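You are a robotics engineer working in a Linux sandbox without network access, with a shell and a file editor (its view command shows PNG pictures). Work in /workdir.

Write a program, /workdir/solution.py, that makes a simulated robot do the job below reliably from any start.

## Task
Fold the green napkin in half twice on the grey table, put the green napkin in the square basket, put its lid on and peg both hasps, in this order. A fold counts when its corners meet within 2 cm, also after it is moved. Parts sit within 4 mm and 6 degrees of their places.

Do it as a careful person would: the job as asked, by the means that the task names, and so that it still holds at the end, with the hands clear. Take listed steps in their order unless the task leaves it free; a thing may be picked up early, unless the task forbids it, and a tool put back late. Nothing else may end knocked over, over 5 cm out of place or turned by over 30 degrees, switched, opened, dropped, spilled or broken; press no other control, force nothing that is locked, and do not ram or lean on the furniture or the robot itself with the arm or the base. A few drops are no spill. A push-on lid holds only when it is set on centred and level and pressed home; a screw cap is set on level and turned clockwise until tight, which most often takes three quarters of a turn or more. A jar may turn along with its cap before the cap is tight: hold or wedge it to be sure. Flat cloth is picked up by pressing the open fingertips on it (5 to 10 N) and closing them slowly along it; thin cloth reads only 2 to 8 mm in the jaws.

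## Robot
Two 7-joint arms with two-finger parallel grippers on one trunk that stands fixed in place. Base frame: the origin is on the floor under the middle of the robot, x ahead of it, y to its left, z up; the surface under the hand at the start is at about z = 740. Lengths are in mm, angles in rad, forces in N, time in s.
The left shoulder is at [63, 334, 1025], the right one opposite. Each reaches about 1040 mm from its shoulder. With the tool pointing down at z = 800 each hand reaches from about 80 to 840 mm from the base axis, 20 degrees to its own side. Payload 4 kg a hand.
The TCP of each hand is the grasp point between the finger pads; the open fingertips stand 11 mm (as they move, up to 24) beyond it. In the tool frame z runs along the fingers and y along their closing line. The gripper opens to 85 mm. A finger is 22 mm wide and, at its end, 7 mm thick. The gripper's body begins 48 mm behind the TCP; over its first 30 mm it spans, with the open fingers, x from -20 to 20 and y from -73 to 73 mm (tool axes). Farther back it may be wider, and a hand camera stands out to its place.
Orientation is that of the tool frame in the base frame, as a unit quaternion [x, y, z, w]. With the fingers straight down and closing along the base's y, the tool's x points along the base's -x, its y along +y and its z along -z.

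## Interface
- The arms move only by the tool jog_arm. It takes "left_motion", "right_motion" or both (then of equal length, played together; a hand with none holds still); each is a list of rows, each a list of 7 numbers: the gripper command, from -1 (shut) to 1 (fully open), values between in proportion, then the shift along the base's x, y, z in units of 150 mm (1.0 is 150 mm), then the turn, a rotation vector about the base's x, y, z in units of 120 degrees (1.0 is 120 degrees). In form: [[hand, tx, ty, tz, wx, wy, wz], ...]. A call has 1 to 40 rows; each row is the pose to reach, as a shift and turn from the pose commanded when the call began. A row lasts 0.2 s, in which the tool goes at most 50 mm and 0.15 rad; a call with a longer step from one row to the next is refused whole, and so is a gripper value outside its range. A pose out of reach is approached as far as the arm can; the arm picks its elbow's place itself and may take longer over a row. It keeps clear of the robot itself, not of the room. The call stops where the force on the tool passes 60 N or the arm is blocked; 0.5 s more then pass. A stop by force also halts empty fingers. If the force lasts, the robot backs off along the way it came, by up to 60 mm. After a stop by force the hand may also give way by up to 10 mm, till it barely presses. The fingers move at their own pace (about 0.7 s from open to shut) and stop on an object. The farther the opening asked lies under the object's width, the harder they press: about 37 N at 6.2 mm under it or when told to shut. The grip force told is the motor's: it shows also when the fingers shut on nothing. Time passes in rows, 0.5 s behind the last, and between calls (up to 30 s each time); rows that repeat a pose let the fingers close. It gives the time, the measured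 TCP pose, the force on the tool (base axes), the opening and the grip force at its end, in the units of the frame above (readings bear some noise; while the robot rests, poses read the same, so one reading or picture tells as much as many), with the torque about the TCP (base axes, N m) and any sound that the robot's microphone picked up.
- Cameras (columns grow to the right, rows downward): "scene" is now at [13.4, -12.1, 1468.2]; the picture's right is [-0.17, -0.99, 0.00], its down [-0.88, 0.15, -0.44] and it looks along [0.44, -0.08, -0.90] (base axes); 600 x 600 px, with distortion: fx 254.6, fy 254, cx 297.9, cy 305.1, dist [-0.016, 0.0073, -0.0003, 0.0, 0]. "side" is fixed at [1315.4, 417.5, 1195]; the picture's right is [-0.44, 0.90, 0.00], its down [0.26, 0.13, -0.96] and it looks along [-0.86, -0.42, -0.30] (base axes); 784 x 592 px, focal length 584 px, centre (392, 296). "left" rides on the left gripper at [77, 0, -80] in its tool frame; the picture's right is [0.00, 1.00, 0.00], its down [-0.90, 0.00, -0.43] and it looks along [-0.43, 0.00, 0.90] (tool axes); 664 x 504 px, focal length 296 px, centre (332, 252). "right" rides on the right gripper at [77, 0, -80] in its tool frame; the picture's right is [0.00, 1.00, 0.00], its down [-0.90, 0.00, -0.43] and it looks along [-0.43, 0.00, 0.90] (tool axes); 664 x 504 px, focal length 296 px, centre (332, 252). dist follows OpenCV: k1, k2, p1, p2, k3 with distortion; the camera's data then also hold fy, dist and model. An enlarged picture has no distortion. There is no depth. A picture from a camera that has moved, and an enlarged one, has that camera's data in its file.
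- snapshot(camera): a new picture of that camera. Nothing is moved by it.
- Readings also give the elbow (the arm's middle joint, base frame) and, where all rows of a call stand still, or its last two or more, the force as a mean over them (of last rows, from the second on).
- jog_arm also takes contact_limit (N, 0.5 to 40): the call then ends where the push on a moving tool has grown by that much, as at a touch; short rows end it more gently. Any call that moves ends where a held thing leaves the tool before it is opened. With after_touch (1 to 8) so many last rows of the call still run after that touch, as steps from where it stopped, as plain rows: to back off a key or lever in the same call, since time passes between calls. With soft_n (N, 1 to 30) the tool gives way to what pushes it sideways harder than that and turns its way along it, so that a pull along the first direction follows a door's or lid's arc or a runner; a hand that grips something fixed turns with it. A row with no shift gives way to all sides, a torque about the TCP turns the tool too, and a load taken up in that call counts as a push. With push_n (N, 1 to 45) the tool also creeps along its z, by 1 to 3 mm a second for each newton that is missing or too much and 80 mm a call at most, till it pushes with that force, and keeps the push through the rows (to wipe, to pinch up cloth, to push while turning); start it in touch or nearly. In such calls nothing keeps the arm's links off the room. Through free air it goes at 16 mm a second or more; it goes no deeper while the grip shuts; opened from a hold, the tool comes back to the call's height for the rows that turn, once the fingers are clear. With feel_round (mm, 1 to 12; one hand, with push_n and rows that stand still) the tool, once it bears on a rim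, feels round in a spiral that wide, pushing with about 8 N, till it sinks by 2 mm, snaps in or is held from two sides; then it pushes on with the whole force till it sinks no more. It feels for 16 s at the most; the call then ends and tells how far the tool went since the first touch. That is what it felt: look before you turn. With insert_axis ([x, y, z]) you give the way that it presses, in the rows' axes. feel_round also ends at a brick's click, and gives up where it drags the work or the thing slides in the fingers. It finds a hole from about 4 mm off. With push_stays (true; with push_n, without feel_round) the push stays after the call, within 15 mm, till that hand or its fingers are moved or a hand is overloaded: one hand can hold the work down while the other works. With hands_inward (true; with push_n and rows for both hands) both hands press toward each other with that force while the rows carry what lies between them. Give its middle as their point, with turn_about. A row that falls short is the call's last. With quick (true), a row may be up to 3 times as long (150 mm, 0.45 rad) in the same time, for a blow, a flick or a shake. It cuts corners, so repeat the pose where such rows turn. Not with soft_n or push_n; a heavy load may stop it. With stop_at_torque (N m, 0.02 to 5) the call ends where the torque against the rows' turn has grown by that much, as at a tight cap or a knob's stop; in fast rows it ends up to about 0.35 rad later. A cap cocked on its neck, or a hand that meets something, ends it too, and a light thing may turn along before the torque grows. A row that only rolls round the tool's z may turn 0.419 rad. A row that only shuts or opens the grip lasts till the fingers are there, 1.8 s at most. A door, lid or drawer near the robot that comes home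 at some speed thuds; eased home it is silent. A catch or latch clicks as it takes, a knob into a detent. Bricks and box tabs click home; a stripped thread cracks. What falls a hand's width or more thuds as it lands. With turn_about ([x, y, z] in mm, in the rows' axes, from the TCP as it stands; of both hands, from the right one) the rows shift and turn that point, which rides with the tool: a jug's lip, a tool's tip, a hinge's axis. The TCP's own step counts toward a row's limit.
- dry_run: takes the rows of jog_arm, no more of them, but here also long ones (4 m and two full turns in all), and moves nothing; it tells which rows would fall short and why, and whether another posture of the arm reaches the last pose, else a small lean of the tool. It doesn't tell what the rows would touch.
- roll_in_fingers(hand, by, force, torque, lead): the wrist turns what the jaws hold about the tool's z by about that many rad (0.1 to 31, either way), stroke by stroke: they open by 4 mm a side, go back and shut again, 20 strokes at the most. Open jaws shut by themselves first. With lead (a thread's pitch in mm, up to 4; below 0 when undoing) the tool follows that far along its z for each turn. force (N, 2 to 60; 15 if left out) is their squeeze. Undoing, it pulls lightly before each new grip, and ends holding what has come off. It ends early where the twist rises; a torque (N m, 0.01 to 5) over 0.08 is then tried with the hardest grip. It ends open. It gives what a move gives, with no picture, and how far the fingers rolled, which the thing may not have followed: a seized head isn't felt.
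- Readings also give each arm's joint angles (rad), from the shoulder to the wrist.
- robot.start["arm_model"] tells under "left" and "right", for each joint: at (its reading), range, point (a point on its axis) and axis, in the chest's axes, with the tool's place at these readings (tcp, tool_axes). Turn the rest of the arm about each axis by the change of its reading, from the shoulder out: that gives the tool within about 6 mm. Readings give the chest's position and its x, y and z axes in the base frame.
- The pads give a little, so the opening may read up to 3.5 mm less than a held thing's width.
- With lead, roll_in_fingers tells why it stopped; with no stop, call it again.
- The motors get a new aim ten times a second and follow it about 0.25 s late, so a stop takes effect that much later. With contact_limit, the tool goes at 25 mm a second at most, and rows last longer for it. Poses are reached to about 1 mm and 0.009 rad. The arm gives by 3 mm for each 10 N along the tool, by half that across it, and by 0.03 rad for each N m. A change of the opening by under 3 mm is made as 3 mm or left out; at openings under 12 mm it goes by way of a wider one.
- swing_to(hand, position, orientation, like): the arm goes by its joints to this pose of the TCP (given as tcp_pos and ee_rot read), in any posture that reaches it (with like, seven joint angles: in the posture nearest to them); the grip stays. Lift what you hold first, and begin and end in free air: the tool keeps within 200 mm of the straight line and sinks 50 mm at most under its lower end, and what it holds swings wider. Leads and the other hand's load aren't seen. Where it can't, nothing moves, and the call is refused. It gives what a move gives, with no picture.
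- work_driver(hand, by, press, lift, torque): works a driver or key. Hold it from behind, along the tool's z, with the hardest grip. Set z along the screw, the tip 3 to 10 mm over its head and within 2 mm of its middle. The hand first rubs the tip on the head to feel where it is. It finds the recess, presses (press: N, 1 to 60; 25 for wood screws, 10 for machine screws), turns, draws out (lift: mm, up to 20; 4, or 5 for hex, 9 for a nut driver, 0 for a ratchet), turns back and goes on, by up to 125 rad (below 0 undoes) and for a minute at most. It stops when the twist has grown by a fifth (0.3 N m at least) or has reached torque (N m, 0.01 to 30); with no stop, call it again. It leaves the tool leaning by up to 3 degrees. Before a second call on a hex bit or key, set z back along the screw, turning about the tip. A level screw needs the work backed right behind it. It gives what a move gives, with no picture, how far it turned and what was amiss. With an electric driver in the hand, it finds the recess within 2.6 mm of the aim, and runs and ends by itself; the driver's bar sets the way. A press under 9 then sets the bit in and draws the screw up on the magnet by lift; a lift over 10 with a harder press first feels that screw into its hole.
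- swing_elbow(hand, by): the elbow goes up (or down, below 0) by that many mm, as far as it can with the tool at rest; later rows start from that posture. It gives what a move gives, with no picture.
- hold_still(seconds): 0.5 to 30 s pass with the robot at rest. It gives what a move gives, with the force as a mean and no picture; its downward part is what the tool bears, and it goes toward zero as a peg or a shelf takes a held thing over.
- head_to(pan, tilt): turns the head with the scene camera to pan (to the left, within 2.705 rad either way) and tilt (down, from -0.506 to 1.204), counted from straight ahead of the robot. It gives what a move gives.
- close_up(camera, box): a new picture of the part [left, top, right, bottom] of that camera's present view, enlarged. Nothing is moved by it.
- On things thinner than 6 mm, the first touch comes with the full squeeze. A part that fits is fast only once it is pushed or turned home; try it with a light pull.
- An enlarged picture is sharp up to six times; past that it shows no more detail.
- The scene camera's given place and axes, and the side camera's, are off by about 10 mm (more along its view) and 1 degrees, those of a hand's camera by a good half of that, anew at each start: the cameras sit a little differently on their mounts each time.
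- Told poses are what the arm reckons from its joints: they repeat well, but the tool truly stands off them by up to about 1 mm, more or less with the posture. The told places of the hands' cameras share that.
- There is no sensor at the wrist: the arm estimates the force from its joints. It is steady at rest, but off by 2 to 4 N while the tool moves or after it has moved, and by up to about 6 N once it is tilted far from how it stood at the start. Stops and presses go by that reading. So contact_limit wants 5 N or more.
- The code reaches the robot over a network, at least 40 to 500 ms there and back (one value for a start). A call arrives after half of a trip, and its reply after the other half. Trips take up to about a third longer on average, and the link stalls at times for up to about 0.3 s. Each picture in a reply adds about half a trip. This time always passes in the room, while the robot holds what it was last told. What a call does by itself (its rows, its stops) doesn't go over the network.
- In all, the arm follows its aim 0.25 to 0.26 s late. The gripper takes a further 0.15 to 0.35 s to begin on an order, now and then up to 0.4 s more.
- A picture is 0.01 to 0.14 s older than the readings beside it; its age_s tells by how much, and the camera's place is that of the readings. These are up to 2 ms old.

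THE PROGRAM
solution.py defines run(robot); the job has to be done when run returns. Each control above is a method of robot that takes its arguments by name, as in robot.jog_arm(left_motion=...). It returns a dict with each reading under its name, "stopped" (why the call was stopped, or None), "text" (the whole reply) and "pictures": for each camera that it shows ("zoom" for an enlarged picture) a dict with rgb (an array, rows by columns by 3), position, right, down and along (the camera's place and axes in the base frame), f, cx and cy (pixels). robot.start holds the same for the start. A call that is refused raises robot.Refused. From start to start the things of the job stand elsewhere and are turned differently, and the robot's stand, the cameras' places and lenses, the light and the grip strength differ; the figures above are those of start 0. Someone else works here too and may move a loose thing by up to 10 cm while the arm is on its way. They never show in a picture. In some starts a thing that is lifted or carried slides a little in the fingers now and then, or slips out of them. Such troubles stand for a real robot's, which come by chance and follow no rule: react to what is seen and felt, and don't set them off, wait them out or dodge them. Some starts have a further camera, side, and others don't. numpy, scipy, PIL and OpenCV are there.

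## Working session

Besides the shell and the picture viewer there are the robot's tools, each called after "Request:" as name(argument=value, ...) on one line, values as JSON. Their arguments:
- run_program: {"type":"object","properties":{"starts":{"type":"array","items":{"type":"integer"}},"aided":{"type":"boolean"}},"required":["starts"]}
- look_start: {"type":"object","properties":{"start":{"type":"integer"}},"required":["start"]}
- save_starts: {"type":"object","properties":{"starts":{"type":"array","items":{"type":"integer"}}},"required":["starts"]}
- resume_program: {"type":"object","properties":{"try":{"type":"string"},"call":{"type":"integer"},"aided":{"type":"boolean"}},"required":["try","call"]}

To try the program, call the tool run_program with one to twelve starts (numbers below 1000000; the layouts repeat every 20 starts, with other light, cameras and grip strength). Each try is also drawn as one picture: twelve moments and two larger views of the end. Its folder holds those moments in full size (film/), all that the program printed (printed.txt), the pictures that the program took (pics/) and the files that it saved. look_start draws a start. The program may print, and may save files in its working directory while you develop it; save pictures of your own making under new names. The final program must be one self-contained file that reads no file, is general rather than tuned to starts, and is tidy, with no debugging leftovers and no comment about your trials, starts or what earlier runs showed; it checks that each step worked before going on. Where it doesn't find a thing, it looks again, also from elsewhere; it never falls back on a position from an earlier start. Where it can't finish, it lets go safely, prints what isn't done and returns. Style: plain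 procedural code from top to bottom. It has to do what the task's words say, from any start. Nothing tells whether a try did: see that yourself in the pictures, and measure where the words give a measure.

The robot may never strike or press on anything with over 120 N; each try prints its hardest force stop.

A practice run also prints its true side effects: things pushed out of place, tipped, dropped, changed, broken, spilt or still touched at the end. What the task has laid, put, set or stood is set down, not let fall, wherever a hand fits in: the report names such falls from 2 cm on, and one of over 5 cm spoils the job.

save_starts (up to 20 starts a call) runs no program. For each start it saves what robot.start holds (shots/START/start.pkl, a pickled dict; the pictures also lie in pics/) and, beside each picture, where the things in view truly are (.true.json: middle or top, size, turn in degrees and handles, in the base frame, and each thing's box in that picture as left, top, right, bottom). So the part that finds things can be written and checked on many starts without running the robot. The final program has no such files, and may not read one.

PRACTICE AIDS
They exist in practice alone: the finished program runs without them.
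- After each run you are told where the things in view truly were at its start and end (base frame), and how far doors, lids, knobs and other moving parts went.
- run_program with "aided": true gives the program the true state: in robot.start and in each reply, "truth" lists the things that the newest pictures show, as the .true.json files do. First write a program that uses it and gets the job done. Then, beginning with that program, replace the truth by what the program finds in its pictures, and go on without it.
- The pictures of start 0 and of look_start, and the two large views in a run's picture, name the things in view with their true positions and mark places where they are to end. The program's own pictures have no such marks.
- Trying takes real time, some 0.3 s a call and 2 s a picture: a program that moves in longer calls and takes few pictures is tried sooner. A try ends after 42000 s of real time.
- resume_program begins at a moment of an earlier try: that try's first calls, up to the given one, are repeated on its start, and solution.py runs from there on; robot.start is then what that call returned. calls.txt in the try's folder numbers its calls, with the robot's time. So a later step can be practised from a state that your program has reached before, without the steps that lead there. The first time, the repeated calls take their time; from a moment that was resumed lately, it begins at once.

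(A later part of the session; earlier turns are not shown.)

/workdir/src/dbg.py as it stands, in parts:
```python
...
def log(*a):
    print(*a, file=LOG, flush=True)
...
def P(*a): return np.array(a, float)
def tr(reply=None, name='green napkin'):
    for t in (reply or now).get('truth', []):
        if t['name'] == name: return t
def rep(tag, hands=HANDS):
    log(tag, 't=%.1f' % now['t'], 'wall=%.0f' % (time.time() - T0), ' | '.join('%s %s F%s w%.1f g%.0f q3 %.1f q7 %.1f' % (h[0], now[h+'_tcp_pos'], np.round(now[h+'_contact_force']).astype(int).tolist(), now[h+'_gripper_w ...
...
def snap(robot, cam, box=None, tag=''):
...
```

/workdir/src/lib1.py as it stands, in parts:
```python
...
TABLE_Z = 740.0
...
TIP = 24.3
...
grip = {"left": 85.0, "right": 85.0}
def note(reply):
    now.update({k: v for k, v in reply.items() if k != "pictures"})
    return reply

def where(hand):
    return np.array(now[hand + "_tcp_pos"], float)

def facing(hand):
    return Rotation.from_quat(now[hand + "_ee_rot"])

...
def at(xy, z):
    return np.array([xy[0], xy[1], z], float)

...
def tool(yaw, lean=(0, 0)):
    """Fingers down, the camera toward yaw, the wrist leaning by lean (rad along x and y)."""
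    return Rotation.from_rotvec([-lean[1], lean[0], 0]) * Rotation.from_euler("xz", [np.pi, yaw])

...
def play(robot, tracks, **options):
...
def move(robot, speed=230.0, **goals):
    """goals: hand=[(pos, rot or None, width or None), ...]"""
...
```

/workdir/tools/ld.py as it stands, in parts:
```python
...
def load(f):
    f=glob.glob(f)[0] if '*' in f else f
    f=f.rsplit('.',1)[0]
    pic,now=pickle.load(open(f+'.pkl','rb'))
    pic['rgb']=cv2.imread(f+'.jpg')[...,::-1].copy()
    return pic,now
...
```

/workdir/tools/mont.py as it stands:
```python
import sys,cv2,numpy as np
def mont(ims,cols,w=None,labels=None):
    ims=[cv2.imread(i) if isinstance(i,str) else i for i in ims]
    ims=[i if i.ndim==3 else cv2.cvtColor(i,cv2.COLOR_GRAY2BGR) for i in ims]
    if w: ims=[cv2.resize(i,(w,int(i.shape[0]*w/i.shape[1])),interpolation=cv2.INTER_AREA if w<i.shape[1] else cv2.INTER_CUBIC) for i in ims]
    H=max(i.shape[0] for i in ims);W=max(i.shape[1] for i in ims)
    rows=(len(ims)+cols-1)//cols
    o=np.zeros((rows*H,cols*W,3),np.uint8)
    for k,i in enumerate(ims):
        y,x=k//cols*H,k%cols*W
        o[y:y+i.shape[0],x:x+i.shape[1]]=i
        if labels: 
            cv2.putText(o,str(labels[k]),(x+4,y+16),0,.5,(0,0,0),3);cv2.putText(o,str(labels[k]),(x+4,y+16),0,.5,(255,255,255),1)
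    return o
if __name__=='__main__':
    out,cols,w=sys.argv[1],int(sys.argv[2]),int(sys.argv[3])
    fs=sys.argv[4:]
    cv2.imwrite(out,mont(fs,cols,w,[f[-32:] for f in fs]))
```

```bash
cd /workdir; for s in 0 1 3 4 5 6 7 8 9 10 11 13 15; do [ -f runs/005_start$s/log.txt ] && (echo == $s; grep -E "^(layout|stretch|lifted|PINCH)" runs/005_start$s/log.txt | cut -c1-170 | head -9); done
```

```text
== 0
layout 0 D -2 0
PINCH w55 f8 t=38.1 wall=216 l [658.9, 45.4, 765.2] F[0.1, -2.7, 7.5] w2.3 g7 q7 0.17 | r [574.5, -133.3, 765.3] F[0.6, 1.6, 8.0] w2.1 g37 q7 -1.61
lifted t=39.1 wall=230 l [625.8, 46.2, 827.2] F[0.9, -2.3, -0.7] w2.1 g6 q7 0.14 | r [540.9, -135.1, 828.9] F[-0.4, -0.1, -1.6] w2.1 g37 q7 -1.63
stretch t=43.8 wall=287 l [715.2, 155.9, 1129.2] F[0.5, -5.6, -2.0] w2.3 g7 q7 0.24 | r [716.5, -60.2, 1130.3] F[0.9, 3.0, 0.2] w2.1 g37 q7 -1.76
PINCH w45 f8 t=62.3 wall=425 l [576.6, 203.8, 765.3] F[-1.5, -3.6, 8.2] w2.8 g6 q7 0.24 | r [567.1, -88.1, 765.2] F[0.1, 2.2, 8.2] w2.3 g4 q7 0.14
lifted t=63.3 wall=436 l [544.8, 205.3, 831.4] F[-0.7, -4.5, -2.1] w1.2 g1 q7 0.24 | r [535.4, -90.6, 830.2] F[-0.7, 0.2, -1.6] w2.3 g5 q7 0.12
stretch t=67.5 wall=496 l [663.4, 241.9, 1037.5] F[-0.6, -1.8, 0.0] w0.0 g30 q7 0.80 | r [661.8, -139.8, 1038.1] F[-0.5, 0.2, -0.6] w2.3 g4 q7 0.67
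PINCH w45 f8 t=90.0 wall=705 l [584.9, -49.5, 768.4] F[2.0, -3.7, 8.1] w4.4 g4 q7 -0.10 | r [647.0, -184.2, 766.1] F[-1.2, 1.5, 8.9] w2.3 g37 q7 0.37
lifted t=91.4 wall=723 l [551.9, -49.4, 832.9] F[0.5, -4.2, -2.9] w2.1 g37 q7 -0.13 | r [615.1, -186.4, 829.1] F[-0.5, 0.6, -0.9] w2.1 g37 q7 0.35
== 1
layout 1 X -2 0
PINCH w55 f8 t=41.0 wall=215 l [609.3, 150.5, 766.0] F[-1.4, -0.2, 7.5] w3.3 g8 q7 -0.10 | r [641.9, -20.1, 766.4] F[0.2, -0.3, 8.6] w2.4 g29 q7 -1.54
lifted t=42.3 wall=233 l [576.6, 151.4, 830.6] F[-1.8, 0.9, -0.1] w2.7 g6 q7 -0.11 | r [609.1, -21.2, 829.5] F[-0.3, -0.1, -0.2] w2.4 g29 q7 -1.56
stretch t=48.6 wall=307 l [714.9, 216.4, 1129.2] F[-2.0, -0.8, 1.7] w2.7 g6 q7 0.03 | r [715.9, -1.3, 1130.9] F[0.1, 2.0, 2.7] w2.4 g29 q7 -1.62
PINCH w45 f8 t=70.4 wall=541 l [509.6, 228.2, 765.7] F[-2.3, 1.2, 8.2] w3.6 g7 q7 0.95 | r [586.1, 86.9, 765.2] F[-1.9, -0.7, 8.6] w2.1 g29 q7 0.70
lifted t=71.6 wall=556 l [478.9, 228.7, 831.1] F[-1.4, 1.3, 0.2] w3.6 g7 q7 0.98 | r [554.5, 85.5, 830.7] F[0.3, -1.0, -0.4] w2.1 g28 q7 0.66
stretch t=76.5 wall=615 l [707.8, 176.6, 1130.8] F[-1.4, 0.5, 1.5] w3.3 g6 q7 1.06 | r [719.3, 22.2, 1130.7] F[0.3, -0.7, 3.2] w2.1 g29 q7 0.83
PINCH w45 f8 t=99.6 wall=748 l [620.7, 184.1, 766.4] F[-0.1, 5.4, 7.6] w0.0 g23 q7 1.03 | r [624.8, 0.7, 765.2] F[-0.7, -2.1, 8.1] w3.9 g8 q7 0.86
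lifted t=100.9 wall=758 l [589.1, 183.5, 831.5] F[0.0, 3.3, 1.5] w0.0 g24 q7 1.01 | r [593.1, -0.5, 828.7] F[0.5, -2.6, -1.8] w2.4 g4 q7 0.83
== 3
layout 3 D 8 0
PINCH w55 f8 t=36.4 wall=231 l [569.5, 162.6, 765.2] F[1.8, -1.7, 8.0] w2.2 g12 q7 -0.04 | r [578.5, -32.4, 765.3] F[0.4, -0.4, 8.0] w2.2 g11 q7 -1.52
lifted t=37.5 wall=248 l [538.0, 163.7, 829.8] F[-0.6, 0.0, 0.6] w2.2 g12 q7 -0.04 | r [545.9, -33.5, 829.1] F[-0.9, 1.2, -0.1] w2.2 g11 q7 -1.54
stretch t=42.2 wall=308 l [666.3, 230.2, 1129.7] F[-0.6, -0.2, -0.3] w3.0 g12 q7 0.11 | r [666.0, -19.5, 1130.1] F[0.1, 3.7, -1.2] w2.2 g11 q7 -1.63
PINCH w45 f8 t=60.1 wall=455 l [528.4, 237.6, 765.2] F[-1.0, -1.7, 7.4] w1.1 g36 q7 0.30 | r [523.8, -26.1, 765.5] F[-0.6, 6.3, 7.4] w3.3 g9 q7 -0.04
lifted t=61.3 wall=467 l [496.4, 239.1, 830.0] F[-0.3, -0.4, -2.9] w0.7 g36 q7 0.32 | r [492.6, -30.5, 829.8] F[0.6, 1.2, -1.1] w3.0 g8 q7 -0.06
stretch t=65.6 wall=541 l [666.2, 250.7, 1130.9] F[-0.8, -2.2, 1.2] w0.7 g36 q7 1.15 | r [665.2, -37.0, 1130.2] F[0.5, 3.0, -2.5] w3.0 g8 q7 0.74
PINCH w45 f8 t=84.6 wall=695 l [659.3, 153.5, 765.9] F[0.8, 0.6, 7.2] w1.9 g30 q7 0.20 | r [669.5, -79.8, 765.3] F[1.3, 0.9, 8.3] w6.7 g5 q7 0.26
lifted t=85.7 wall=706 l [626.9, 153.9, 829.9] F[0.2, 0.4, -1.5] w1.9 g30 q7 0.19 | r [637.1, -79.9, 829.2] F[-1.4, 2.2, 0.2] w0.0 g22 q7 0.23
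== 4
layout 4 X 8 0
PINCH w55 f8 t=36.2 wall=233 l [634.1, 106.3, 765.2] F[0.0, -0.9, 8.0] w2.9 g6 q7 0.21 | r [585.0, -101.6, 765.5] F[-2.9, 1.4, 8.1] w2.9 g9 q7 -1.40
lifted t=37.2 wall=248 l [601.0, 108.2, 826.9] F[-0.4, -2.7, -1.8] w2.9 g6 q7 0.20 | r [553.5, -102.1, 830.6] F[-1.0, 2.2, -0.4] w2.9 g9 q7 -1.41
stretch t=41.7 wall=310 l [717.0, 220.3, 1130.9] F[0.9, -1.3, -1.3] w2.3 g6 q7 0.36 | r [716.8, -3.9, 1130.1] F[-3.1, 2.6, 0.3] w2.9 g8 q7 -1.54
PINCH w45 f8 t=61.3 wall=466 l [565.9, 237.5, 765.4] F[-1.6, 0.6, 8.8] w2.3 g10 q7 1.11 | r [525.8, 16.9, 770.3] F[-0.1, 0.0, 8.3] w2.3 g28 q7 0.61
lifted t=62.2 wall=487 l [534.5, 238.1, 829.4] F[0.7, -0.9, -1.0] w2.3 g10 q7 1.12 | r [493.5, 15.9, 835.3] F[0.1, 1.5, 0.2] w1.6 g28 q7 0.59
stretch t=67.1 wall=569 l [715.1, 222.4, 1130.4] F[1.1, -1.4, -1.1] w2.0 g10 q7 1.16 | r [715.2, -7.3, 1130.0] F[-2.3, 3.1, -0.5] w1.6 g28 q7 0.83
PINCH w45 f8 t=89.3 wall=717 l [602.8, 214.9, 765.3] F[0.7, 0.2, 7.8] w2.3 g10 q7 1.05 | r [602.3, -101.3, 765.4] F[-1.0, 1.9, 8.0] w2.9 g7 q7 0.91
lifted t=90.3 wall=727 l [570.8, 215.7, 828.0] F[0.3, -0.8, -3.1] w2.3 g10 q7 1.05 | r [570.1, -102.4, 830.5] F[-0.9, 0.8, -0.5] w2.3 g7 q7 0.90
== 6
layout 6 D 16 0
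PINCH w55 f8 t=32.6 wall=148 l [559.6, 32.0, 772.6] F[-0.6, 1.0, -0.4] w0.0 g30 q7 0.09 | r [507.7, -182.7, 823.5] F[2.2, 1.9, 6.1] w0.0 g33 q7 -1.64
lifted t=33.7 wall=161 l [529.6, 32.5, 840.4] F[0.6, -0.2, 0.0] w0.0 g30 q7 0.08 | r [474.8, -183.8, 887.2] F[-0.1, 0.1, -0.4] w0.0 g31 q7 -1.65
PINCH w45 f8 t=45.8 wall=230 l [554.4, 20.6, 765.8] F[-0.7, -1.4, -0.7] w16.4 g0 q7 0.02 | r [504.9, -170.2, 765.3] F[0.6, 1.4, 1.4] w23.6 g32 q7 0.12
lifted t=47.4 wall=242 l [524.0, 20.2, 834.6] F[-0.2, -1.6, -1.6] w0.0 g34 q7 -0.01 | r [475.0, -169.4, 834.8] F[0.2, 0.5, -2.4] w23.6 g32 q7 0.13
PINCH w45 f8 t=60.5 wall=318 l [550.5, 12.7, 765.2] F[0.9, 0.2, 7.6] w2.0 g43 q7 0.01 | r [495.3, -155.5, 765.4] F[-0.2, -2.3, 7.5] w2.3 g32 q7 0.07
lifted t=61.5 wall=332 l [517.5, 12.4, 829.0] F[1.1, -0.5, -1.7] w2.0 g43 q7 -0.01 | r [463.4, -155.7, 831.2] F[1.2, 1.6, -0.1] w2.3 g33 q7 0.09
stretch t=65.4 wall=380 l [671.4, 162.2, 1133.4] F[-1.3, -1.1, -2.2] w2.0 g43 q7 0.92 | r [658.6, -13.7, 1130.8] F[-1.1, 1.0, -2.4] w2.3 g32 q7 0.71
PINCH w45 f8 t=87.6 wall=586 l [560.6, 182.5, 765.0] F[0.4, -1.6, 8.0] w1.3 g9 q7 0.20 | r [513.9, -97.7, 765.0] F[-0.5, 2.8, 8.4] w2.0 g43 q7 0.06
== 7
layout 7 X 16 0.65
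PINCH w55 f8 t=37.3 wall=224 l [567.1, 53.3, 765.0] F[-4.4, -1.2, 8.7] w2.3 g11 q7 -0.13 | r [553.9, -135.4, 765.9] F[-0.2, -1.1, 8.3] w12.4 g26 q7 -1.35
lifted t=38.4 wall=239 l [535.6, 56.0, 829.1] F[-1.7, 0.0, -0.7] w2.0 g11 q7 -0.14 | r [522.9, -135.6, 831.4] F[0.1, 0.3, 0.1] w12.1 g25 q7 -1.36
stretch t=43.4 wall=299 l [665.2, 132.7, 1130.8] F[-2.5, -2.4, -1.7] w2.3 g11 q7 -0.01 | r [666.0, -98.4, 1130.5] F[1.2, 2.3, 1.2] w2.0 g29 q7 -1.47
PINCH w45 f8 t=67.0 wall=461 l [570.3, 169.5, 878.7] F[-0.3, 1.0, 1.3] w0.0 g22 q7 0.24 | r [549.1, -116.6, 860.6] F[-0.3, 1.3, 0.6] w0.0 g22 q7 3.06
lifted t=68.1 wall=466 l [539.7, 169.8, 949.1] F[-1.9, 0.1, 0.2] w0.0 g23 q7 0.20 | r [518.6, -116.7, 930.6] F[1.0, 0.8, -0.2] w0.0 g23 q7 3.03
PINCH w45 f8 t=81.8 wall=519 l [572.4, 169.4, 880.1] F[-2.4, 0.3, 1.0] w0.0 g22 q7 0.27 | r [550.2, -115.4, 861.1] F[-0.3, -0.3, 0.0] w0.0 g22 q7 3.06
lifted t=82.9 wall=525 l [542.2, 169.8, 950.0] F[-1.7, -0.4, -2.0] w0.0 g22 q7 0.25 | r [520.1, -115.3, 931.7] F[0.7, -0.1, -0.2] w0.0 g23 q7 3.02
PINCH w45 f8 t=96.1 wall=571 l [573.1, 169.2, 885.0] F[-1.3, -0.6, 2.2] w0.0 g22 q7 0.29 | r [549.1, -116.3, 862.6] F[-0.6, 0.3, 1.6] w0.0 g22 q7 3.06
== 8
layout 8 X 16 0
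PINCH w55 f8 t=39.1 wall=227 l [547.7, 93.1, 765.3] F[-2.0, -0.7, 7.9] w2.0 g13 q7 -0.04 | r [471.4, -84.2, 765.1] F[0.8, 1.8, 7.9] w2.0 g38 q7 -1.71
lifted t=41.0 wall=254 l [517.5, 94.7, 829.5] F[-1.2, 0.3, 1.6] w2.0 g13 q7 -0.05 | r [439.0, -86.1, 829.6] F[0.6, 0.9, -0.3] w2.0 g38 q7 -1.73
stretch t=46.8 wall=319 l [666.7, 166.8, 1130.0] F[-1.6, -1.1, 1.5] w2.0 g13 q7 0.14 | r [665.5, -47.9, 1129.1] F[-0.1, 3.1, 1.8] w2.0 g38 q7 -1.74
PINCH w45 f8 t=69.4 wall=515 l [542.4, 224.1, 765.4] F[-2.5, -0.8, 9.1] w2.0 g15 q7 0.82 | r [505.1, -91.4, 765.3] F[-1.5, 2.2, 7.8] w2.0 g15 q7 0.70
lifted t=71.3 wall=547 l [511.2, 224.8, 830.9] F[-2.0, -0.4, -0.5] w2.0 g15 q7 0.85 | r [474.0, -92.9, 829.1] F[-0.7, 0.9, -2.5] w2.0 g15 q7 0.70
stretch t=76.3 wall=615 l [666.2, 227.6, 1130.3] F[-1.8, -0.8, 0.7] w2.0 g15 q7 0.98 | r [665.3, -108.2, 1131.1] F[0.5, 2.8, -0.7] w2.0 g14 q7 0.84
PINCH w45 f8 t=99.4 wall=763 l [555.8, 212.0, 765.8] F[-0.5, 1.2, 8.1] w2.0 g12 q7 0.74 | r [569.0, -100.8, 765.2] F[-0.1, 2.7, 7.4] w2.0 g38 q7 0.84
lifted t=101.3 wall=782 l [524.9, 212.1, 833.4] F[-0.4, 0.2, 2.7] w2.0 g12 q7 0.76 | r [537.0, -102.0, 828.9] F[-1.5, 0.6, -0.1] w2.0 g38 q7 0.83
== 9
layout 9 D -2 0.65
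PINCH w55 f8 t=38.2 wall=199 l [642.9, 95.3, 765.7] F[1.5, -1.1, 8.2] w2.9 g26 q7 0.24 | r [592.2, -108.0, 765.6] F[1.4, -0.7, 8.2] w2.9 g5 q7 -1.74
lifted t=39.4 wall=216 l [610.5, 96.3, 829.6] F[2.0, -1.6, 1.0] w2.5 g26 q7 0.22 | r [561.0, -108.4, 831.1] F[-0.1, -0.8, -0.1] w2.9 g5 q7 -1.76
stretch t=45.5 wall=286 l [716.4, 242.3, 1130.7] F[1.0, -2.4, -0.1] w2.5 g26 q7 0.45 | r [715.8, -53.2, 1130.5] F[1.4, 0.5, 1.9] w2.9 g5 q7 -1.88
PINCH w45 f8 t=73.4 wall=538 l [593.0, 290.5, 765.4] F[0.7, -5.0, 7.3] w1.4 g4 q7 -0.11 | r [614.1, -15.7, 765.4] F[-0.8, 3.3, 7.8] w2.5 g4 q7 2.92
lifted t=74.5 wall=552 l [562.0, 293.3, 831.2] F[1.2, -2.9, 1.1] w1.1 g4 q7 -0.13 | r [584.2, -19.1, 830.7] F[-1.2, 2.9, 1.4] w2.5 g4 q7 2.87
stretch t=78.7 wall=595 l [600.8, 319.4, 905.2] F[1.1, -0.3, 1.2] w0.0 g0 q7 0.11 | r [617.2, -66.0, 904.1] F[1.8, 1.5, -0.5] w2.5 g3 q7 3.06
PINCH w45 f8 t=97.2 wall=714 l [648.2, 180.8, 765.3] F[0.5, -0.7, 8.1] w3.6 g5 q7 -0.10 | r [620.2, -149.9, 773.9] F[1.8, 2.4, 6.7] w54.7 g3 q7 2.88
lifted t=98.2 wall=724 l [620.0, 181.7, 823.2] F[0.7, -0.7, 0.9] w2.2 g26 q7 -0.13 | r [592.0, -153.0, 832.7] F[1.4, 0.5, 0.7] w39.6 g2 q7 2.83
== 10
layout 10 X -2 0.65
PINCH w55 f8 t=35.0 wall=151 l [642.0, 103.1, 765.5] F[0.8, 2.9, 8.4] w7.2 g21 q7 -0.09 | r [644.7, -86.8, 764.8] F[1.4, 4.2, 8.5] w2.0 g35 q7 -1.18
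lifted t=36.1 wall=166 l [607.8, 102.5, 828.2] F[1.1, 0.0, 0.3] w6.7 g18 q7 -0.11 | r [612.3, -87.6, 830.1] F[-0.2, 2.3, 0.0] w2.0 g34 q7 -1.19
stretch t=40.8 wall=218 l [716.5, 170.8, 1130.4] F[-0.2, -0.8, -0.4] w7.2 g18 q7 -0.02 | r [716.4, -58.7, 1129.9] F[0.9, 4.1, 3.1] w2.0 g35 q7 -1.29
PINCH w45 f8 t=63.6 wall=364 l [631.7, 180.0, 878.5] F[-0.7, -0.4, 0.1] w0.0 g27 q7 0.43 | r [552.3, -123.9, 860.2] F[0.8, 2.3, 2.2] w0.0 g28 q7 3.06
lifted t=64.6 wall=368 l [601.6, 181.0, 949.2] F[-0.2, 1.2, 1.0] w0.0 g27 q7 0.40 | r [521.9, -124.2, 929.8] F[0.3, 4.1, 1.4] w0.0 g28 q7 3.00
PINCH w45 f8 t=77.5 wall=409 l [630.6, 180.8, 881.0] F[-0.5, -0.3, 1.5] w0.0 g28 q7 0.44 | r [550.6, -123.2, 866.0] F[1.1, 2.5, 1.5] w0.0 g25 q7 3.06
lifted t=78.5 wall=414 l [600.9, 180.4, 951.8] F[1.6, 0.4, 1.2] w0.0 g28 q7 0.41 | r [521.1, -123.3, 936.2] F[1.8, 2.0, 2.5] w0.0 g25 q7 3.02
PINCH w45 f8 t=91.3 wall=460 l [631.2, 180.1, 884.0] F[0.2, 0.4, 0.4] w0.0 g25 q7 0.45 | r [551.1, -121.9, 867.0] F[1.1, 2.0, 2.3] w0.0 g27 q7 3.06
== 11
layout 11 D 8 0.65
PINCH w55 f8 t=37.3 wall=195 l [605.4, 120.6, 765.3] F[1.3, -2.2, 7.6] w2.8 g3 q7 0.28 | r [548.9, 7.9, 766.3] F[1.0, 0.3, 8.2] w2.0 g8 q7 -1.70
lifted t=38.3 wall=208 l [573.6, 121.3, 829.5] F[1.3, -1.6, -1.1] w2.4 g3 q7 0.27 | r [517.2, 7.0, 832.0] F[2.1, 0.8, 0.8] w2.0 g7 q7 -1.72
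stretch t=42.2 wall=253 l [667.3, 199.1, 1131.4] F[-0.2, -0.9, -0.4] w2.8 g2 q7 0.36 | r [665.7, 64.0, 1129.8] F[1.3, 0.7, 0.1] w2.0 g7 q7 -1.78
PINCH w45 f8 t=62.0 wall=444 l [653.2, 223.4, 764.8] F[0.4, -0.6, 7.8] w2.0 g5 q7 0.31 | r [611.1, 75.7, 767.0] F[1.8, -0.1, 7.8] w2.4 g11 q7 -0.01
lifted t=62.9 wall=461 l [622.0, 225.0, 830.3] F[0.6, 0.9, 0.4] w2.0 g5 q7 0.31 | r [579.0, 74.2, 831.0] F[1.5, -0.6, -0.5] w2.4 g11 q7 -0.05
stretch t=66.2 wall=511 l [671.1, 213.9, 1132.8] F[-0.4, 1.0, 2.0] w2.0 g4 q7 0.96 | r [659.6, 57.2, 1130.0] F[1.4, -1.2, 0.7] w2.4 g10 q7 0.68
PINCH w45 f8 t=86.9 wall=647 l [598.4, 302.2, 765.1] F[0.8, 0.4, 7.7] w3.2 g3 q7 0.20 | r [600.9, 6.4, 765.5] F[1.9, 0.1, 8.2] w0.0 g20 q7 0.13
lifted t=87.9 wall=657 l [566.0, 303.4, 831.0] F[0.1, -0.8, 0.0] w2.0 g25 q7 0.22 | r [568.2, 5.0, 829.1] F[1.1, 0.0, 0.9] w0.0 g20 q7 0.10
== 13
layout 13 X 8 0.65
PINCH w55 f8 t=39.6 wall=208 l [614.3, 97.6, 765.7] F[-1.7, 1.7, 7.6] w3.6 g7 q7 -0.00 | r [599.6, -82.0, 765.3] F[1.0, -1.2, 8.2] w3.6 g5 q7 -1.38
lifted t=41.5 wall=236 l [581.6, 96.8, 829.8] F[-0.3, 0.1, -3.1] w3.1 g6 q7 -0.02 | r [567.7, -82.4, 828.1] F[-0.2, -0.5, -3.2] w2.9 g4 q7 -1.40
stretch t=46.7 wall=298 l [716.3, 205.8, 1129.6] F[-0.3, -1.6, -1.6] w3.1 g7 q7 0.17 | r [715.9, -16.7, 1129.4] F[1.2, -0.9, -2.5] w2.9 g4 q7 -1.50
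PINCH w45 f8 t=70.2 wall=546 l [561.8, 218.8, 765.4] F[1.5, 1.6, 7.9] w2.3 g7 q7 0.42 | r [673.5, -1.9, 765.0] F[1.0, 2.8, 7.9] w2.3 g4 q7 0.90
lifted t=72.1 wall=566 l [530.5, 219.1, 829.9] F[0.4, 2.5, -1.9] w2.3 g6 q7 0.37 | r [642.3, -3.5, 828.6] F[1.8, 0.1, 0.4] w2.3 g4 q7 0.85
stretch t=76.7 wall=615 l [714.9, 227.9, 1129.5] F[-0.5, -0.1, -1.5] w2.1 g6 q7 0.71 | r [715.4, -37.6, 1129.9] F[0.5, 1.8, -2.2] w2.3 g4 q7 0.83
PINCH w45 f8 t=99.1 wall=738 l [659.4, 244.7, 765.6] F[-2.6, 0.0, 8.0] w2.3 g10 q7 0.77 | r [661.0, -56.5, 765.2] F[1.9, 0.2, 8.8] w2.9 g28 q7 0.98
lifted t=100.4 wall=749 l [627.3, 245.5, 829.1] F[0.9, 0.3, -1.1] w2.3 g11 q7 0.72 | r [628.5, -57.8, 827.8] F[-0.9, 1.4, 0.6] w2.1 g28 q7 0.95
== 15
layout 15 D 16 0.65
PINCH w55 f8 t=39.1 wall=193 l [520.7, 30.7, 766.0] F[-2.1, 1.3, 7.8] w3.3 g8 q7 0.30 | r [455.5, -136.9, 787.4] F[0.7, -0.5, 9.3] w56.1 g14 q7 -1.56
lifted t=40.1 wall=206 l [494.5, 32.2, 820.2] F[-0.4, 0.3, -0.6] w2.7 g7 q7 0.28 | r [426.0, -137.1, 842.2] F[0.0, 1.3, -0.6] w12.3 g15 q7 -1.57
stretch t=48.4 wall=281 l [665.3, 312.4, 1130.1] F[-0.9, 1.1, -1.1] w2.7 g7 q7 0.93 | r [665.9, -67.0, 1130.1] F[-0.6, 3.0, -0.9] w0.0 g20 q7 -1.66
PINCH w45 f8 t=65.1 wall=385 l [540.9, 320.2, 892.0] F[0.2, 0.2, -1.0] w0.0 g27 q7 -0.12 | r [596.2, 150.7, 865.1] F[-1.6, 0.6, 0.0] w0.0 g21 q7 -0.23
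lifted t=66.2 wall=388 l [510.7, 320.6, 961.9] F[0.8, 1.8, -1.7] w0.0 g27 q7 -0.08 | r [566.0, 151.3, 934.6] F[-0.5, 0.4, -1.5] w0.0 g20 q7 -0.25
PINCH w45 f8 t=80.6 wall=441 l [558.9, 347.7, 890.6] F[-1.2, 1.5, -2.0] w0.0 g28 q7 -0.04 | r [596.1, 148.0, 862.6] F[-0.6, 0.8, 0.5] w0.0 g28 q7 -0.20
lifted t=82.4 wall=448 l [529.1, 347.8, 960.1] F[2.0, 1.8, -1.9] w0.0 g28 q7 -0.01 | r [565.8, 146.5, 932.5] F[-0.9, 0.6, 0.2] w0.0 g28 q7 -0.21
PINCH w45 f8 t=95.7 wall=496 l [558.6, 347.2, 892.4] F[0.1, 0.4, -2.2] w0.0 g28 q7 -0.03 | r [595.3, 146.8, 864.8] F[-1.3, 0.9, 0.6] w0.0 g25 q7 -0.21
```

```bash
cd /workdir; cat tools/kin.py | head -60; cat tools/ld.py; python3 - <<'E'
import json,glob,numpy as np
for s in range(20):
    T={}
    for f in glob.glob(f'shots/{s}/pics/*.true.json'):
        d=json.load(open(f)); d=d if isinstance(d,list) else d.get('things',d)
        for t in d: T.setdefault(t['name'],{})[str(t.get('centre',t.get('top')))]=t
    b=list(T['plaited basket'].values())[0]; tb=list(T['grey table'].values())[0]
    c=np.array(b['centre'][:2]); 
    print(s,c,round(b['yaw']),'dL %.0f'%np.linalg.norm(c-(60,335)),'dR %.0f'%np.linalg.norm(c-(60,-335)),'table near %.0f left %.0f'%(tb['top'][0]-345,tb['top'][1]+670),[[round(x) for x in t['centre'][:2]] for t in T.get('basket peg',{}).values()])
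E
```

```text
import pickle,numpy as np
from scipy.spatial.transform import Rotation as R
S=pickle.load(open('/workdir/shots/0/start.pkl','rb'))
AM=S['arm_model']; CH=np.array(S['chest position'])
def fk(h,q,pts=False):
    m=AM[h]; Rm=np.eye(3); t=np.zeros(3); P=[];A=[]
    for i in range(7):
        p=Rm@np.array(m['point'][i])+t; a=Rm@np.array(m['axis'][i]); a/=np.linalg.norm(a)
        P.append(p+CH);A.append(a)
        r=R.from_rotvec(a*(q[i]-m['at'][i])).as_matrix()
        Rm=r@Rm; t=r@(t-p)+p
    pos=Rm@np.array(m['tcp'])+t+CH; rot=Rm@np.array(m['tool_axes']).T
    return (pos,rot,np.array(P),np.array(A)) if pts else (pos,rot)
def ik(h,pos,rot,q0,it=60):
    q=np.array(q0,float); lo,hi=np.array(AM[h]['range']).T
    for _ in range(it):
        p,r,P,A=fk(h,q,True)
        e=np.r_[(pos-p)/300,R.from_matrix(rot.as_matrix()@r.T).as_rotvec()]
        J=np.r_[np.cross(A,p-P).T/300,A.T]
        q=np.clip(q+J.T@np.linalg.solve(J@J.T+1e-3*np.eye(6),e*min(1,.3/(np.linalg.norm(e)+1e-9))),lo,hi)
        if np.linalg.norm(e)<1e-4: break
    return q,np.linalg.norm(e[:3])*300
if __name__=='__main__':
    for q4 in (0.035,0.3,0.5,2.3,2.45,2.53):
        p,r,P,A=fk('right',[0,.4,0,q4,0,1.25,0],True)
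        print(q4,np.linalg.norm(P[5]-P[1]),np.linalg.norm(p-P[5]),P[1])
    for h in('left','right'):
        p,r,P,A=fk(h,[0,.4,0,1.5,0,1.25,0],True);print(p,r.round(2),A.round(2))
import pickle,cv2,numpy as np,glob,sys
sys.path.insert(0,'/workdir/tools')
from mont import mont
def load(f):
    f=glob.glob(f)[0] if '*' in f else f
    f=f.rsplit('.',1)[0]
    pic,now=pickle.load(open(f+'.pkl','rb'))
    pic['rgb']=cv2.imread(f+'.jpg')[...,::-1].copy()
    return pic,now
def tr(now,name='green napkin'):
    for t in now.get('truth',[]):
        if t['name']==name: return t
0 [ 550. -334.] -77 dL 829 dR 490 table near 290 left 530 [[317, -258], [328, -425]]
1 [ 571. -274.] -82 dL 795 dR 515 table near 290 left 580 [[336, -244], [335, -392]]
2 [ 474. -359.] 178 dL 808 dR 415 table near 240 left 480 [[293, -307], [299, -487]]
3 [ 500. -276.] -84 dL 753 dR 444 table near 240 left 580 [[278, -239], [301, -356]]
4 [ 572. -274.] -7 dL 796 dR 516 table near 290 left 580 [[333, -222], [326, -348]]
5 [ 611. -371.] -95 dL 896 dR 552 table near 340 left 480 [[406, -317], [367, -447]]
6 [ 506. -314.] -84 dL 787 dR 446 table near 240 left 530 [[306, -303], [287, -444]]
7 [ 497. -365.] 178 dL 825 dR 438 table near 240 left 480 [[310, -307], [286, -498]]
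8 [ 498. -323.] -98 dL 790 dR 438 table near 240 left 530 [[292, -280], [281, -406]]
9 [ 577. -287.] -87 dL 809 dR 519 table near 290 left 580 [[343, -225], [358, -392]]
10 [ 564. -326.] -78 dL 831 dR 504 table near 290 left 530 [[340, -286], [325, -434]]
11 [ 527. -251.] 111 dL 749 dR 474 table near 240 left 580 [[292, -243], [286, -364]]
12 [ 615. -208.] -103 dL 776 dR 569 table near 340 left 630 [[407, -184], [406, -340]]
13 [ 584. -287.] -97 dL 813 dR 526 table near 290 left 580 [[350, -252], [339, -385]]
14 [ 574. -292.] 11 dL 811 dR 516 table near 290 left 530 [[361, -279], [326, -399]]
15 [ 472. -259.] -10 dL 723 dR 419 table near 240 left 580 [[274, -224], [296, -369]]
16 [ 528. -202.] -92 dL 712 dR 487 table near 240 left 680 [[319, -142], [279, -260]]
17 [ 477. -249.] -97 dL 718 dR 426 table near 190 left 630 [[222, -201], [221, -326]]
18 [ 570. -264.] -91 dL 787 dR 515 table near 290 left 630 [[352, -168], [322, -309]]
19 [ 564. -446.] -98 dL 930 dR 516 table near 290 left 430 [[319, -372], [364, -504]]
```

```bash
cd /workdir; for s in 0 8; do grep -A22 "## FOLD1" runs/007_start$s/log.txt | cut -c1-220; done; python3 - <<'E'
import sys,glob,re
sys.path.insert(0,'tools')
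from ld import *
ims=[];labs=[]
for s in (0,8,12):
    fs=sorted(glob.glob(f'runs/007_start{s}/p*.jpg'))
    fs=[f for f in fs if re.search('side_hang|left_laid',f)]
    for f in fs:
        im=cv2.imread(f)
        if 'side' in f: im=im[180:430,230:560]
        ims.append(cv2.resize(im,(500,380))); labs.append(f[9:-4])
cv2.imwrite('v/a.png',mont(ims,4,480,labs))
E
```

```text
## FOLD1 [[559, 196, 742], [549, -158, 741], [547, -159, 741], [557, 196, 741]] open 0.51 top 745.0 dist [2, 2, 354, 354, 355, 355]
rect 466.57061767578125 21.708831787109375 (358.6124267578125, 177.95361328125) 88.24061584472656
turned t=130.7 wall=1535 l [556.3, 51.7, 900.1] F[-1, -3, 1] w50.4 g0 q3 -0.1 q7 -0.6 | r [377.1, -7.7, 900.8] F[0, -1, -1] w50.4 g0 q3 -0.5 q7 1.9
spots {'left': (array([539.51302128,  19.46828176]), np.float64(-0.030707046316940545)), 'right': (array([395.62727123,  23.88797738]), np.float64(3.1108856072728526))}
PINCH t=138.8 wall=1682 l [540.9, 18.6, 765.9] F[0, -2, 9] w2.1 g37 q3 -0.1 q7 -0.6 | r [397.7, 23.7, 765.4] F[1, -2, 10] w2.8 g6 q3 -0.4 q7 1.9
lifted t=140.3 wall=1726 l [537.8, 20.2, 805.7] F[1, -4, 0] w2.1 g37 q3 -0.1 q7 -0.6 | r [393.3, 23.5, 805.3] F[1, 0, -1] w2.3 g4 q3 -0.5 q7 1.9
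hanging t=143.1 wall=1770 l [553.3, 137.0, 963.9] F[2, -4, 0] w2.1 g37 q3 -0.3 q7 -0.5 | r [408.4, 136.1, 964.2] F[-1, 0, -1] w2.3 g4 q3 -0.6 q7 2.0
    p29_scene_hang [[566, 152, 781], [556, 145, 781], [477, 77, 741], [361, 109, 741]] 0.12 957.0
    p30_side_hang [[566, 152, 781], [557, 143, 781], [477, 77, 741], [361, 109, 741]] 0.12 957.0
laid t=148.5 wall=1869 l [552.5, -87.2, 773.1] F[-3, -4, 1] w2.1 g36 q3 -0.2 q7 -0.8 | r [407.8, -86.1, 772.8] F[-1, 1, -1] w2.3 g4 q3 -0.5 q7 2.0
    p31_left_laid [[571, 68, 743], [555, 65, 741], [476, 48, 741], [340, 73, 741]] 0.3 772.0
    p32_left_fold2 [[569, 66, 742], [558, 66, 741], [478, 48, 741], [336, 70, 741]] 0.33 769.0
    p33_right_fold2 [[569, 66, 742], [558, 66, 741], [478, 48, 741], [336, 70, 741]] 0.33 769.0
## FOLD2 [[569, 66, 742], [558, 66, 741], [478, 48, 741], [336, 70, 741]] open 0.33 top 769.0 dist [11, 82, 93, 144, 222, 233]
rect 435.1612548828125 -9.457908630371094 (190.90184020996094, 272.8058166503906) 87.83892059326172
PINCH t=170.1 wall=2016 r [437.7, -7.6, 766.7] F[1, 1, 9] w2.8 g37 q3 -0.1 q7 -0.8
SHORT right [7.61 0.01] [435.  -9. 812.] [0.635, 0.717, -0.106, 1.674, 0.103, 0.757, -0.829]
lifted t=170.9 wall=2028 r [432.5, -11.9, 805.0] F[-1, 0, -1] w2.3 g37 q3 -0.1 q7 -0.8
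    p34_side_carry [[464, 33, 793], [518, 49, 741], [490, -38, 769], [358, 39, 770]] 0.17 916.0
    p35_right_carry [[465, 39, 794], [518, 49, 741], [490, -38, 769], [360, 41, 770]] 0.17 916.0
## CARRY [[465, 39, 794], [518, 49, 741], [490, -38, 769], [360, 41, 770]] open 0.17 top 916.0 dist [76, 85, 96, 108, 152, 161]
in basket t=176.2 wall=2119 r [549.9, -333.8, 775.9] F[0, 0, 0] w2.3 g36 q3 -0.1 q7 0.1
    p36_right_down [[568, -232, 750], [509, -268, 798], [568, -230, 746], [446, -271, 746]] 0.18 819.0
## FOLD1 [[554, 203, 741], [540, -145, 754], [559, -154, 761], [561, 196, 745]] open 0.51 top 761.0 dist [11, 22, 342, 349, 350, 358]
rect 473.0 26.274063110351562 (360.0, 180.0) 90.0
turned t=173.8 wall=1981 l [562.5, 56.9, 900.4] F[-1, 0, 1] w50.0 g0 q3 -1.6 q7 1.9 | r [382.3, -4.0, 900.3] F[0, 0, 0] w50.0 g0 q3 -0.6 q7 1.8
spots {'left': (array([547.        ,  26.27406311]), np.float64(0.0)), 'right': (array([401.        ,  26.27406311]), np.float64(3.141592653589793))}
PINCH t=182.3 wall=2096 l [548.1, 24.7, 766.0] F[-2, 0, 9] w2.4 g6 q3 -1.5 q7 1.8 | r [402.6, 26.8, 765.7] F[-1, 0, 10] w2.4 g38 q3 -0.5 q7 1.8
lifted t=183.3 wall=2108 l [545.6, 28.4, 806.4] F[0, 0, 2] w2.4 g6 q3 -1.5 q7 1.8 | r [399.1, 25.5, 805.7] F[1, 1, 1] w2.4 g38 q3 -0.6 q7 1.9
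hanging t=185.4 wall=2138 l [554.1, 140.3, 965.0] F[-1, -2, 1] w2.4 g7 q3 -1.7 q7 2.0 | r [406.6, 140.4, 964.3] F[0, -1, 0] w2.4 g38 q3 -0.7 q7 1.9
    p32_scene_hang [[485, 185, 741], [440, 90, 741], [563, 132, 780], [558, 145, 782]] 0.1 958.0
    p33_side_hang [[485, 185, 741], [440, 90, 741], [563, 132, 780], [558, 146, 782]] 0.1 958.0
laid t=191.0 wall=2215 l [552.6, -93.4, 772.6] F[-2, 3, 3] w2.4 g6 q3 -1.2 q7 2.2 | r [407.1, -92.8, 774.5] F[-1, 1, -1] w2.4 g38 q3 -0.7 q7 2.2
    p34_left_laid [[494, 112, 746], [424, 69, 741], [553, 74, 741], [558, 72, 745]] 0.3 776.0
SHORT left [70.39  0.  ] [ 553. -148.  833.] [0.838, 1.529, -1.22, 0.021, -1.688, -1.862, 2.325]
SHORT right [63.7  0. ] [ 407. -148.  834.] [-0.236, 0.806, -0.75, 2.121, 0.637, 0.316, 2.225]
    p35_left_fold2 [[495, 113, 746], [423, 69, 741], [553, 74, 741], [558, 72, 745]] 0.32 776.0
    p36_right_fold2 [[495, 113, 746], [423, 69, 741], [553, 74, 741], [558, 72, 745]] 0.32 776.0
## FOLD2 [[495, 113, 746], [423, 69, 741], [553, 74, 741], [558, 72, 745]] open 0.32 top 776.0 dist [7, 70, 75, 85, 130, 135]
rect 451.28936767578125 1.857879638671875 (225.25718688964844, 217.2415771484375) 3.5486817359924316
PINCH t=216.3 wall=2407 r [453.7, 3.6, 766.9] F[1, -1, 10] w4.0 g5 q3 -0.3 q7 -0.9
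SHORT right [6.69 0.01] [451.   2. 812.] [0.532, 0.771, -0.276, 1.585, 0.26, 0.826, -0.852]
lifted t=217.8 wall=2419 r [449.7, -0.1, 805.7] F[-1, -1, -1] w1.6 g38 q3 -0.3 q7 -0.9
    p37_side_carry [[499, 111, 751], [424, 72, 741], [554, 72, 741], [507, 9, 783]] 0.25 890.0
    p38_right_carry [[499, 111, 751], [424, 72, 741], [554, 72, 741], [507, 17, 784]] 0.25 890.0
## CARRY [[499, 111, 751], [424, 72, 741], [554, 72, 741], [507, 17, 784]] open 0.25 top 890.0 dist [68, 84, 85, 100, 108, 130]
```

View /workdir/v/a.png

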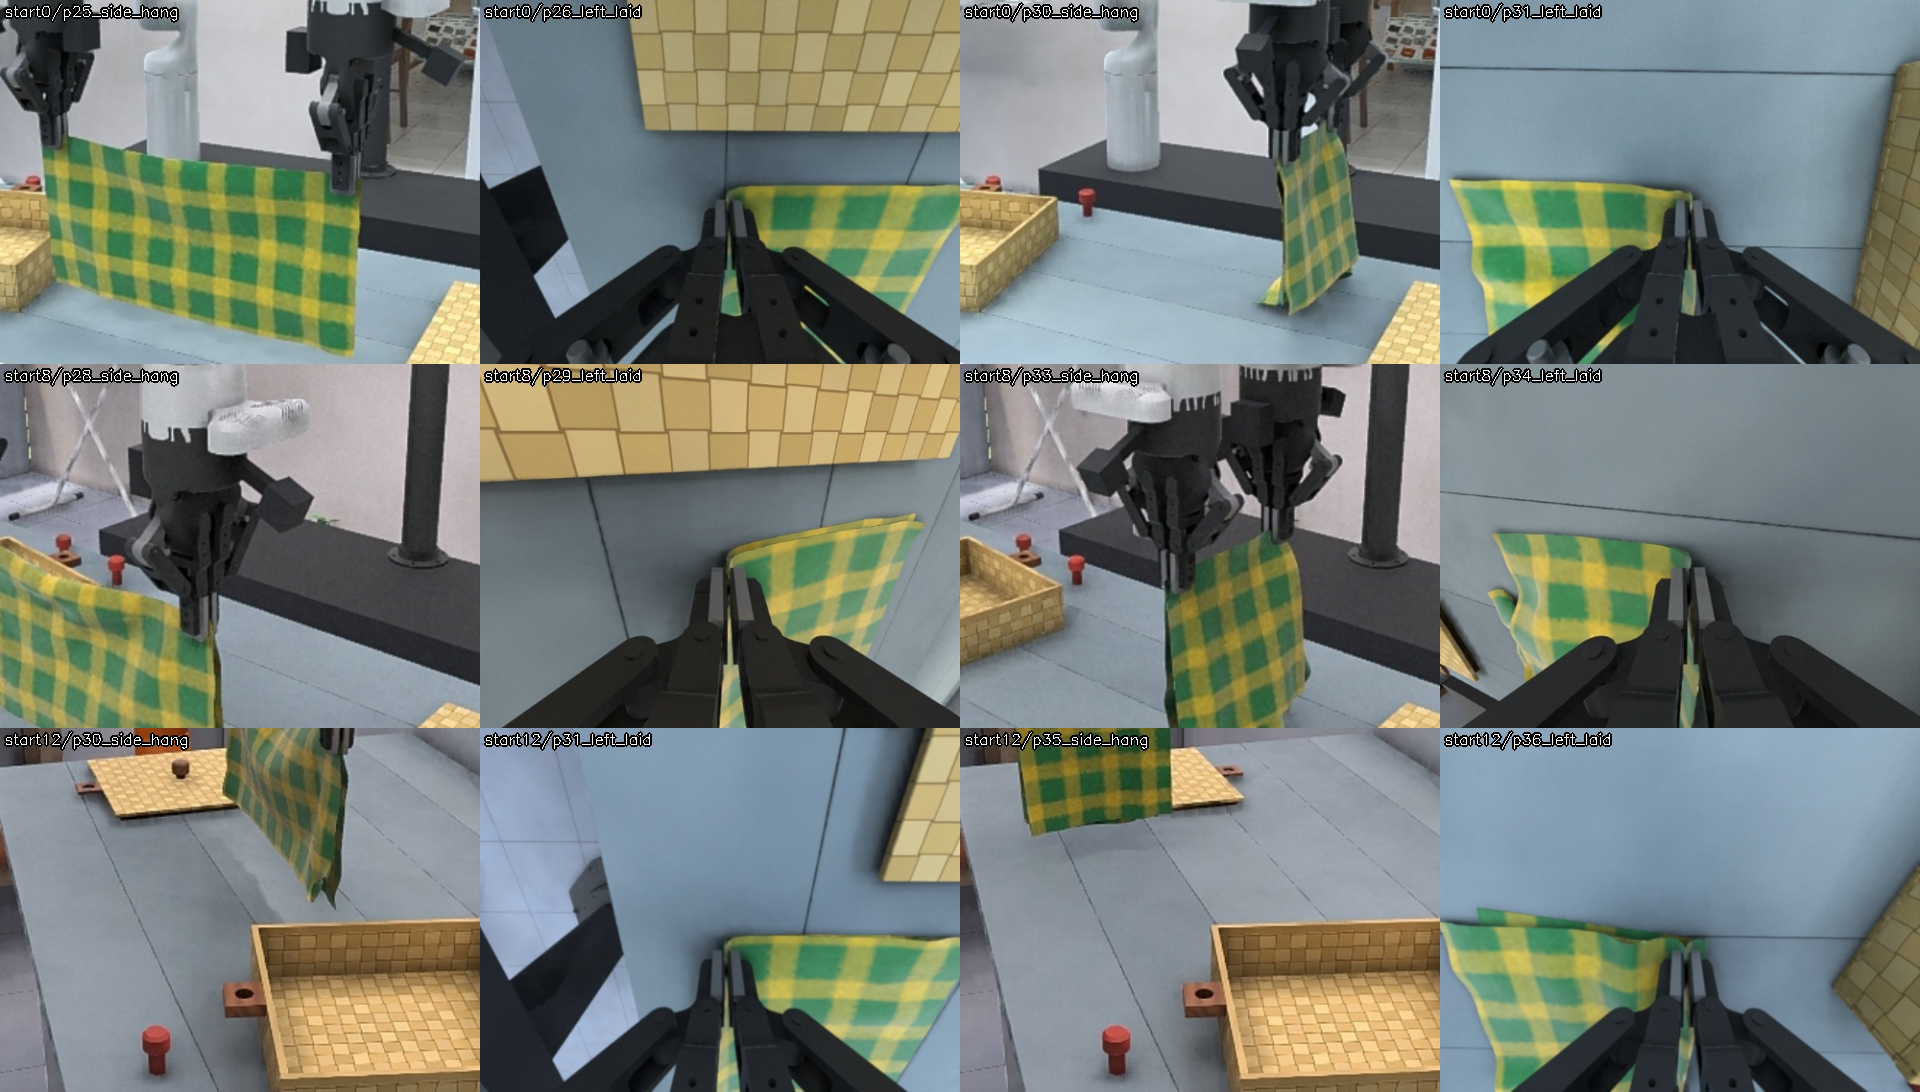

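```bash
cd /workdir; grep -n "" runs/007_start0/calls.txt | sed -n '48,90p' | cut -c1-150; grep -o "t=[0-9.]* wall=[0-9]*" runs/002_start0/log.txt 2>/dev/null | tail -1; grep -o "t=[0-9.]* wall=[0-9]*" runs/003_start0/log.txt runs/003_start0/printed.txt | tail -1; python3 -c "
import pickle;S=pickle.load(open('shots/0/start.pkl','rb'));print(S['arm_model']['left']['range'],S['arm_model']['right']['range'])"; grep -E "^(CAL|## FOLD1)" runs/007_start0/log.txt
```

```text
48:48 84.0 s jog_arm
49:49 87.8 s jog_arm
50:50 88.7 s jog_arm
51:51 90.8 s jog_arm
52:52 92.3 s jog_arm
53:53 92.4 s snapshot
54:54 96.2 s jog_arm
55:55 98.5 s jog_arm
56:56 100.3 s jog_arm
57:57 100.3 s snapshot
58:58 100.5 s snapshot
59:59 102.8 s jog_arm
60:60 109.5 s jog_arm
61:61 110.4 s jog_arm
62:62 112.8 s jog_arm
63:63 114.3 s hold_still
64:64 114.4 s snapshot
65:65 114.5 s snapshot
66:66 117.7 s jog_arm
67:67 117.7 s snapshot
68:68 120.5 s jog_arm
69:69 122.5 s jog_arm
70:70 122.5 s snapshot
71:71 122.7 s snapshot
72:72 126.1 s jog_arm
73:73 130.7 s jog_arm
74:74 132.3 s jog_arm
75:75 138.8 s jog_arm
76:76 140.3 s jog_arm
77:77 143.1 s jog_arm
78:78 144.6 s hold_still
79:79 144.7 s snapshot
80:80 144.8 s snapshot
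81:81 148.5 s jog_arm
82:82 148.6 s snapshot
83:83 152.0 s jog_arm
84:84 155.7 s jog_arm
85:85 160.4 s jog_arm
86:86 161.3 s jog_arm
87:87 161.4 s snapshot
88:88 161.6 s snapshot
89:89 164.4 s jog_arm
90:90 165.8 s jog_arm
runs/003_start0/printed.txt:t=42.7 wall=337
[[-3.05433, 3.05433], [-2.19911, 2.19911], [-3.05433, 3.05433], [0.03491, 2.53073], [-3.05433, 3.05433], [-2.04204, 2.04204], [-3.05433, 3.05433]] [[-3.05433, 3.05433], [-2.19911, 2.19911], [-3.05433, 3.05433], [0.03491, 2.53073], [-3.05433, 3.05433], [-2.04204, 2.04204], [-3.05433, 3.05433]]
CAL left [-5.069e+00  5.094e+00 -1.160e+01  4.000e-03 -5.000e-03 -1.000e-02] 470 554
CAL right [-1.332e+00  7.550e-01  6.836e+00  7.000e-03 -9.000e-03  3.000e-03] 506 657
## FOLD1 [[559, 196, 742], [549, -158, 741], [547, -159, 741], [557, 196, 741]] open 0.51 top 745.0 dist [2, 2, 354, 354, 355, 355]grep: runs/003_start0/log.txt: No such file or directory
```

```bash
cd /workdir; cat > src/exp6.py <<'E'
def corners():
    return np.array(tr()['own_corners'])
def run(robot):
    note(robot.start)
    grip.update(left=50, right=50)
    move(robot, right=[(P(400, -250, 1000), tool(0))], left=[(P(545, 20, 860), tool(0))])
    snap(robot, 'left', tag='start')
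    tests = [(9, 45, 4, 16), (20, 45, 0, 16), (5, 45, 4, 16), (20, 45, 4, 16), (35, 45, 0, 16), (9, 70, 6, 16), (9, 45, 0, 30), (20, 70, 0, 16), (9, 85, 0, 16), (9, 45, 0, 6), (3, 45, 0, 16), (9, 45, 0, 16)]
    for n, (force, W, step, inset) in enumerate(tests):
        c0 = corners()
        p = c0[:, :2].mean(0) - (inset, 0) + (0, [0, 11, -11, 22][n % 4])
        reach = TIP - 57.15 + np.sqrt(57.15 ** 2 - (W / 2 - 5) ** 2)
        move(robot, left=[(at(p, 800), None, W), (at(p, TABLE_Z + reach + 4),)])
        ws = [W] * 3 + (list(np.arange(W - step, 12, -step)) if step else []) + [0]
        play(robot, {'left': [(where('left'), facing('left'), w) for w in ws]}, push_n=force); rep('PINCH %s' % ((force, W, step, inset),), ['left'])
        snap(robot, 'left', tag='shut%d' % n); log('   moved', (corners() - c0).round().astype(int).tolist())
        move(robot, left=[(at(p, 800),)]); rep('lifted', ['left'])
        snap(robot, 'left', tag='up%d' % n)
        move(robot, left=[(at(p, 767),)])
        play(robot, {'left': [(where('left'), facing('left'), w) for w in [0, 0, 0, W]]}, push_n=force); rep('opened', ['left'])
        move(robot, left=[(at(p, 860),)])
        snap(robot, 'left', tag='after%d' % n)
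E
cat src/lib1.py src/dbg.py src/cloth.py src/exp6.py > solution.py
```

```text
(no output)
```

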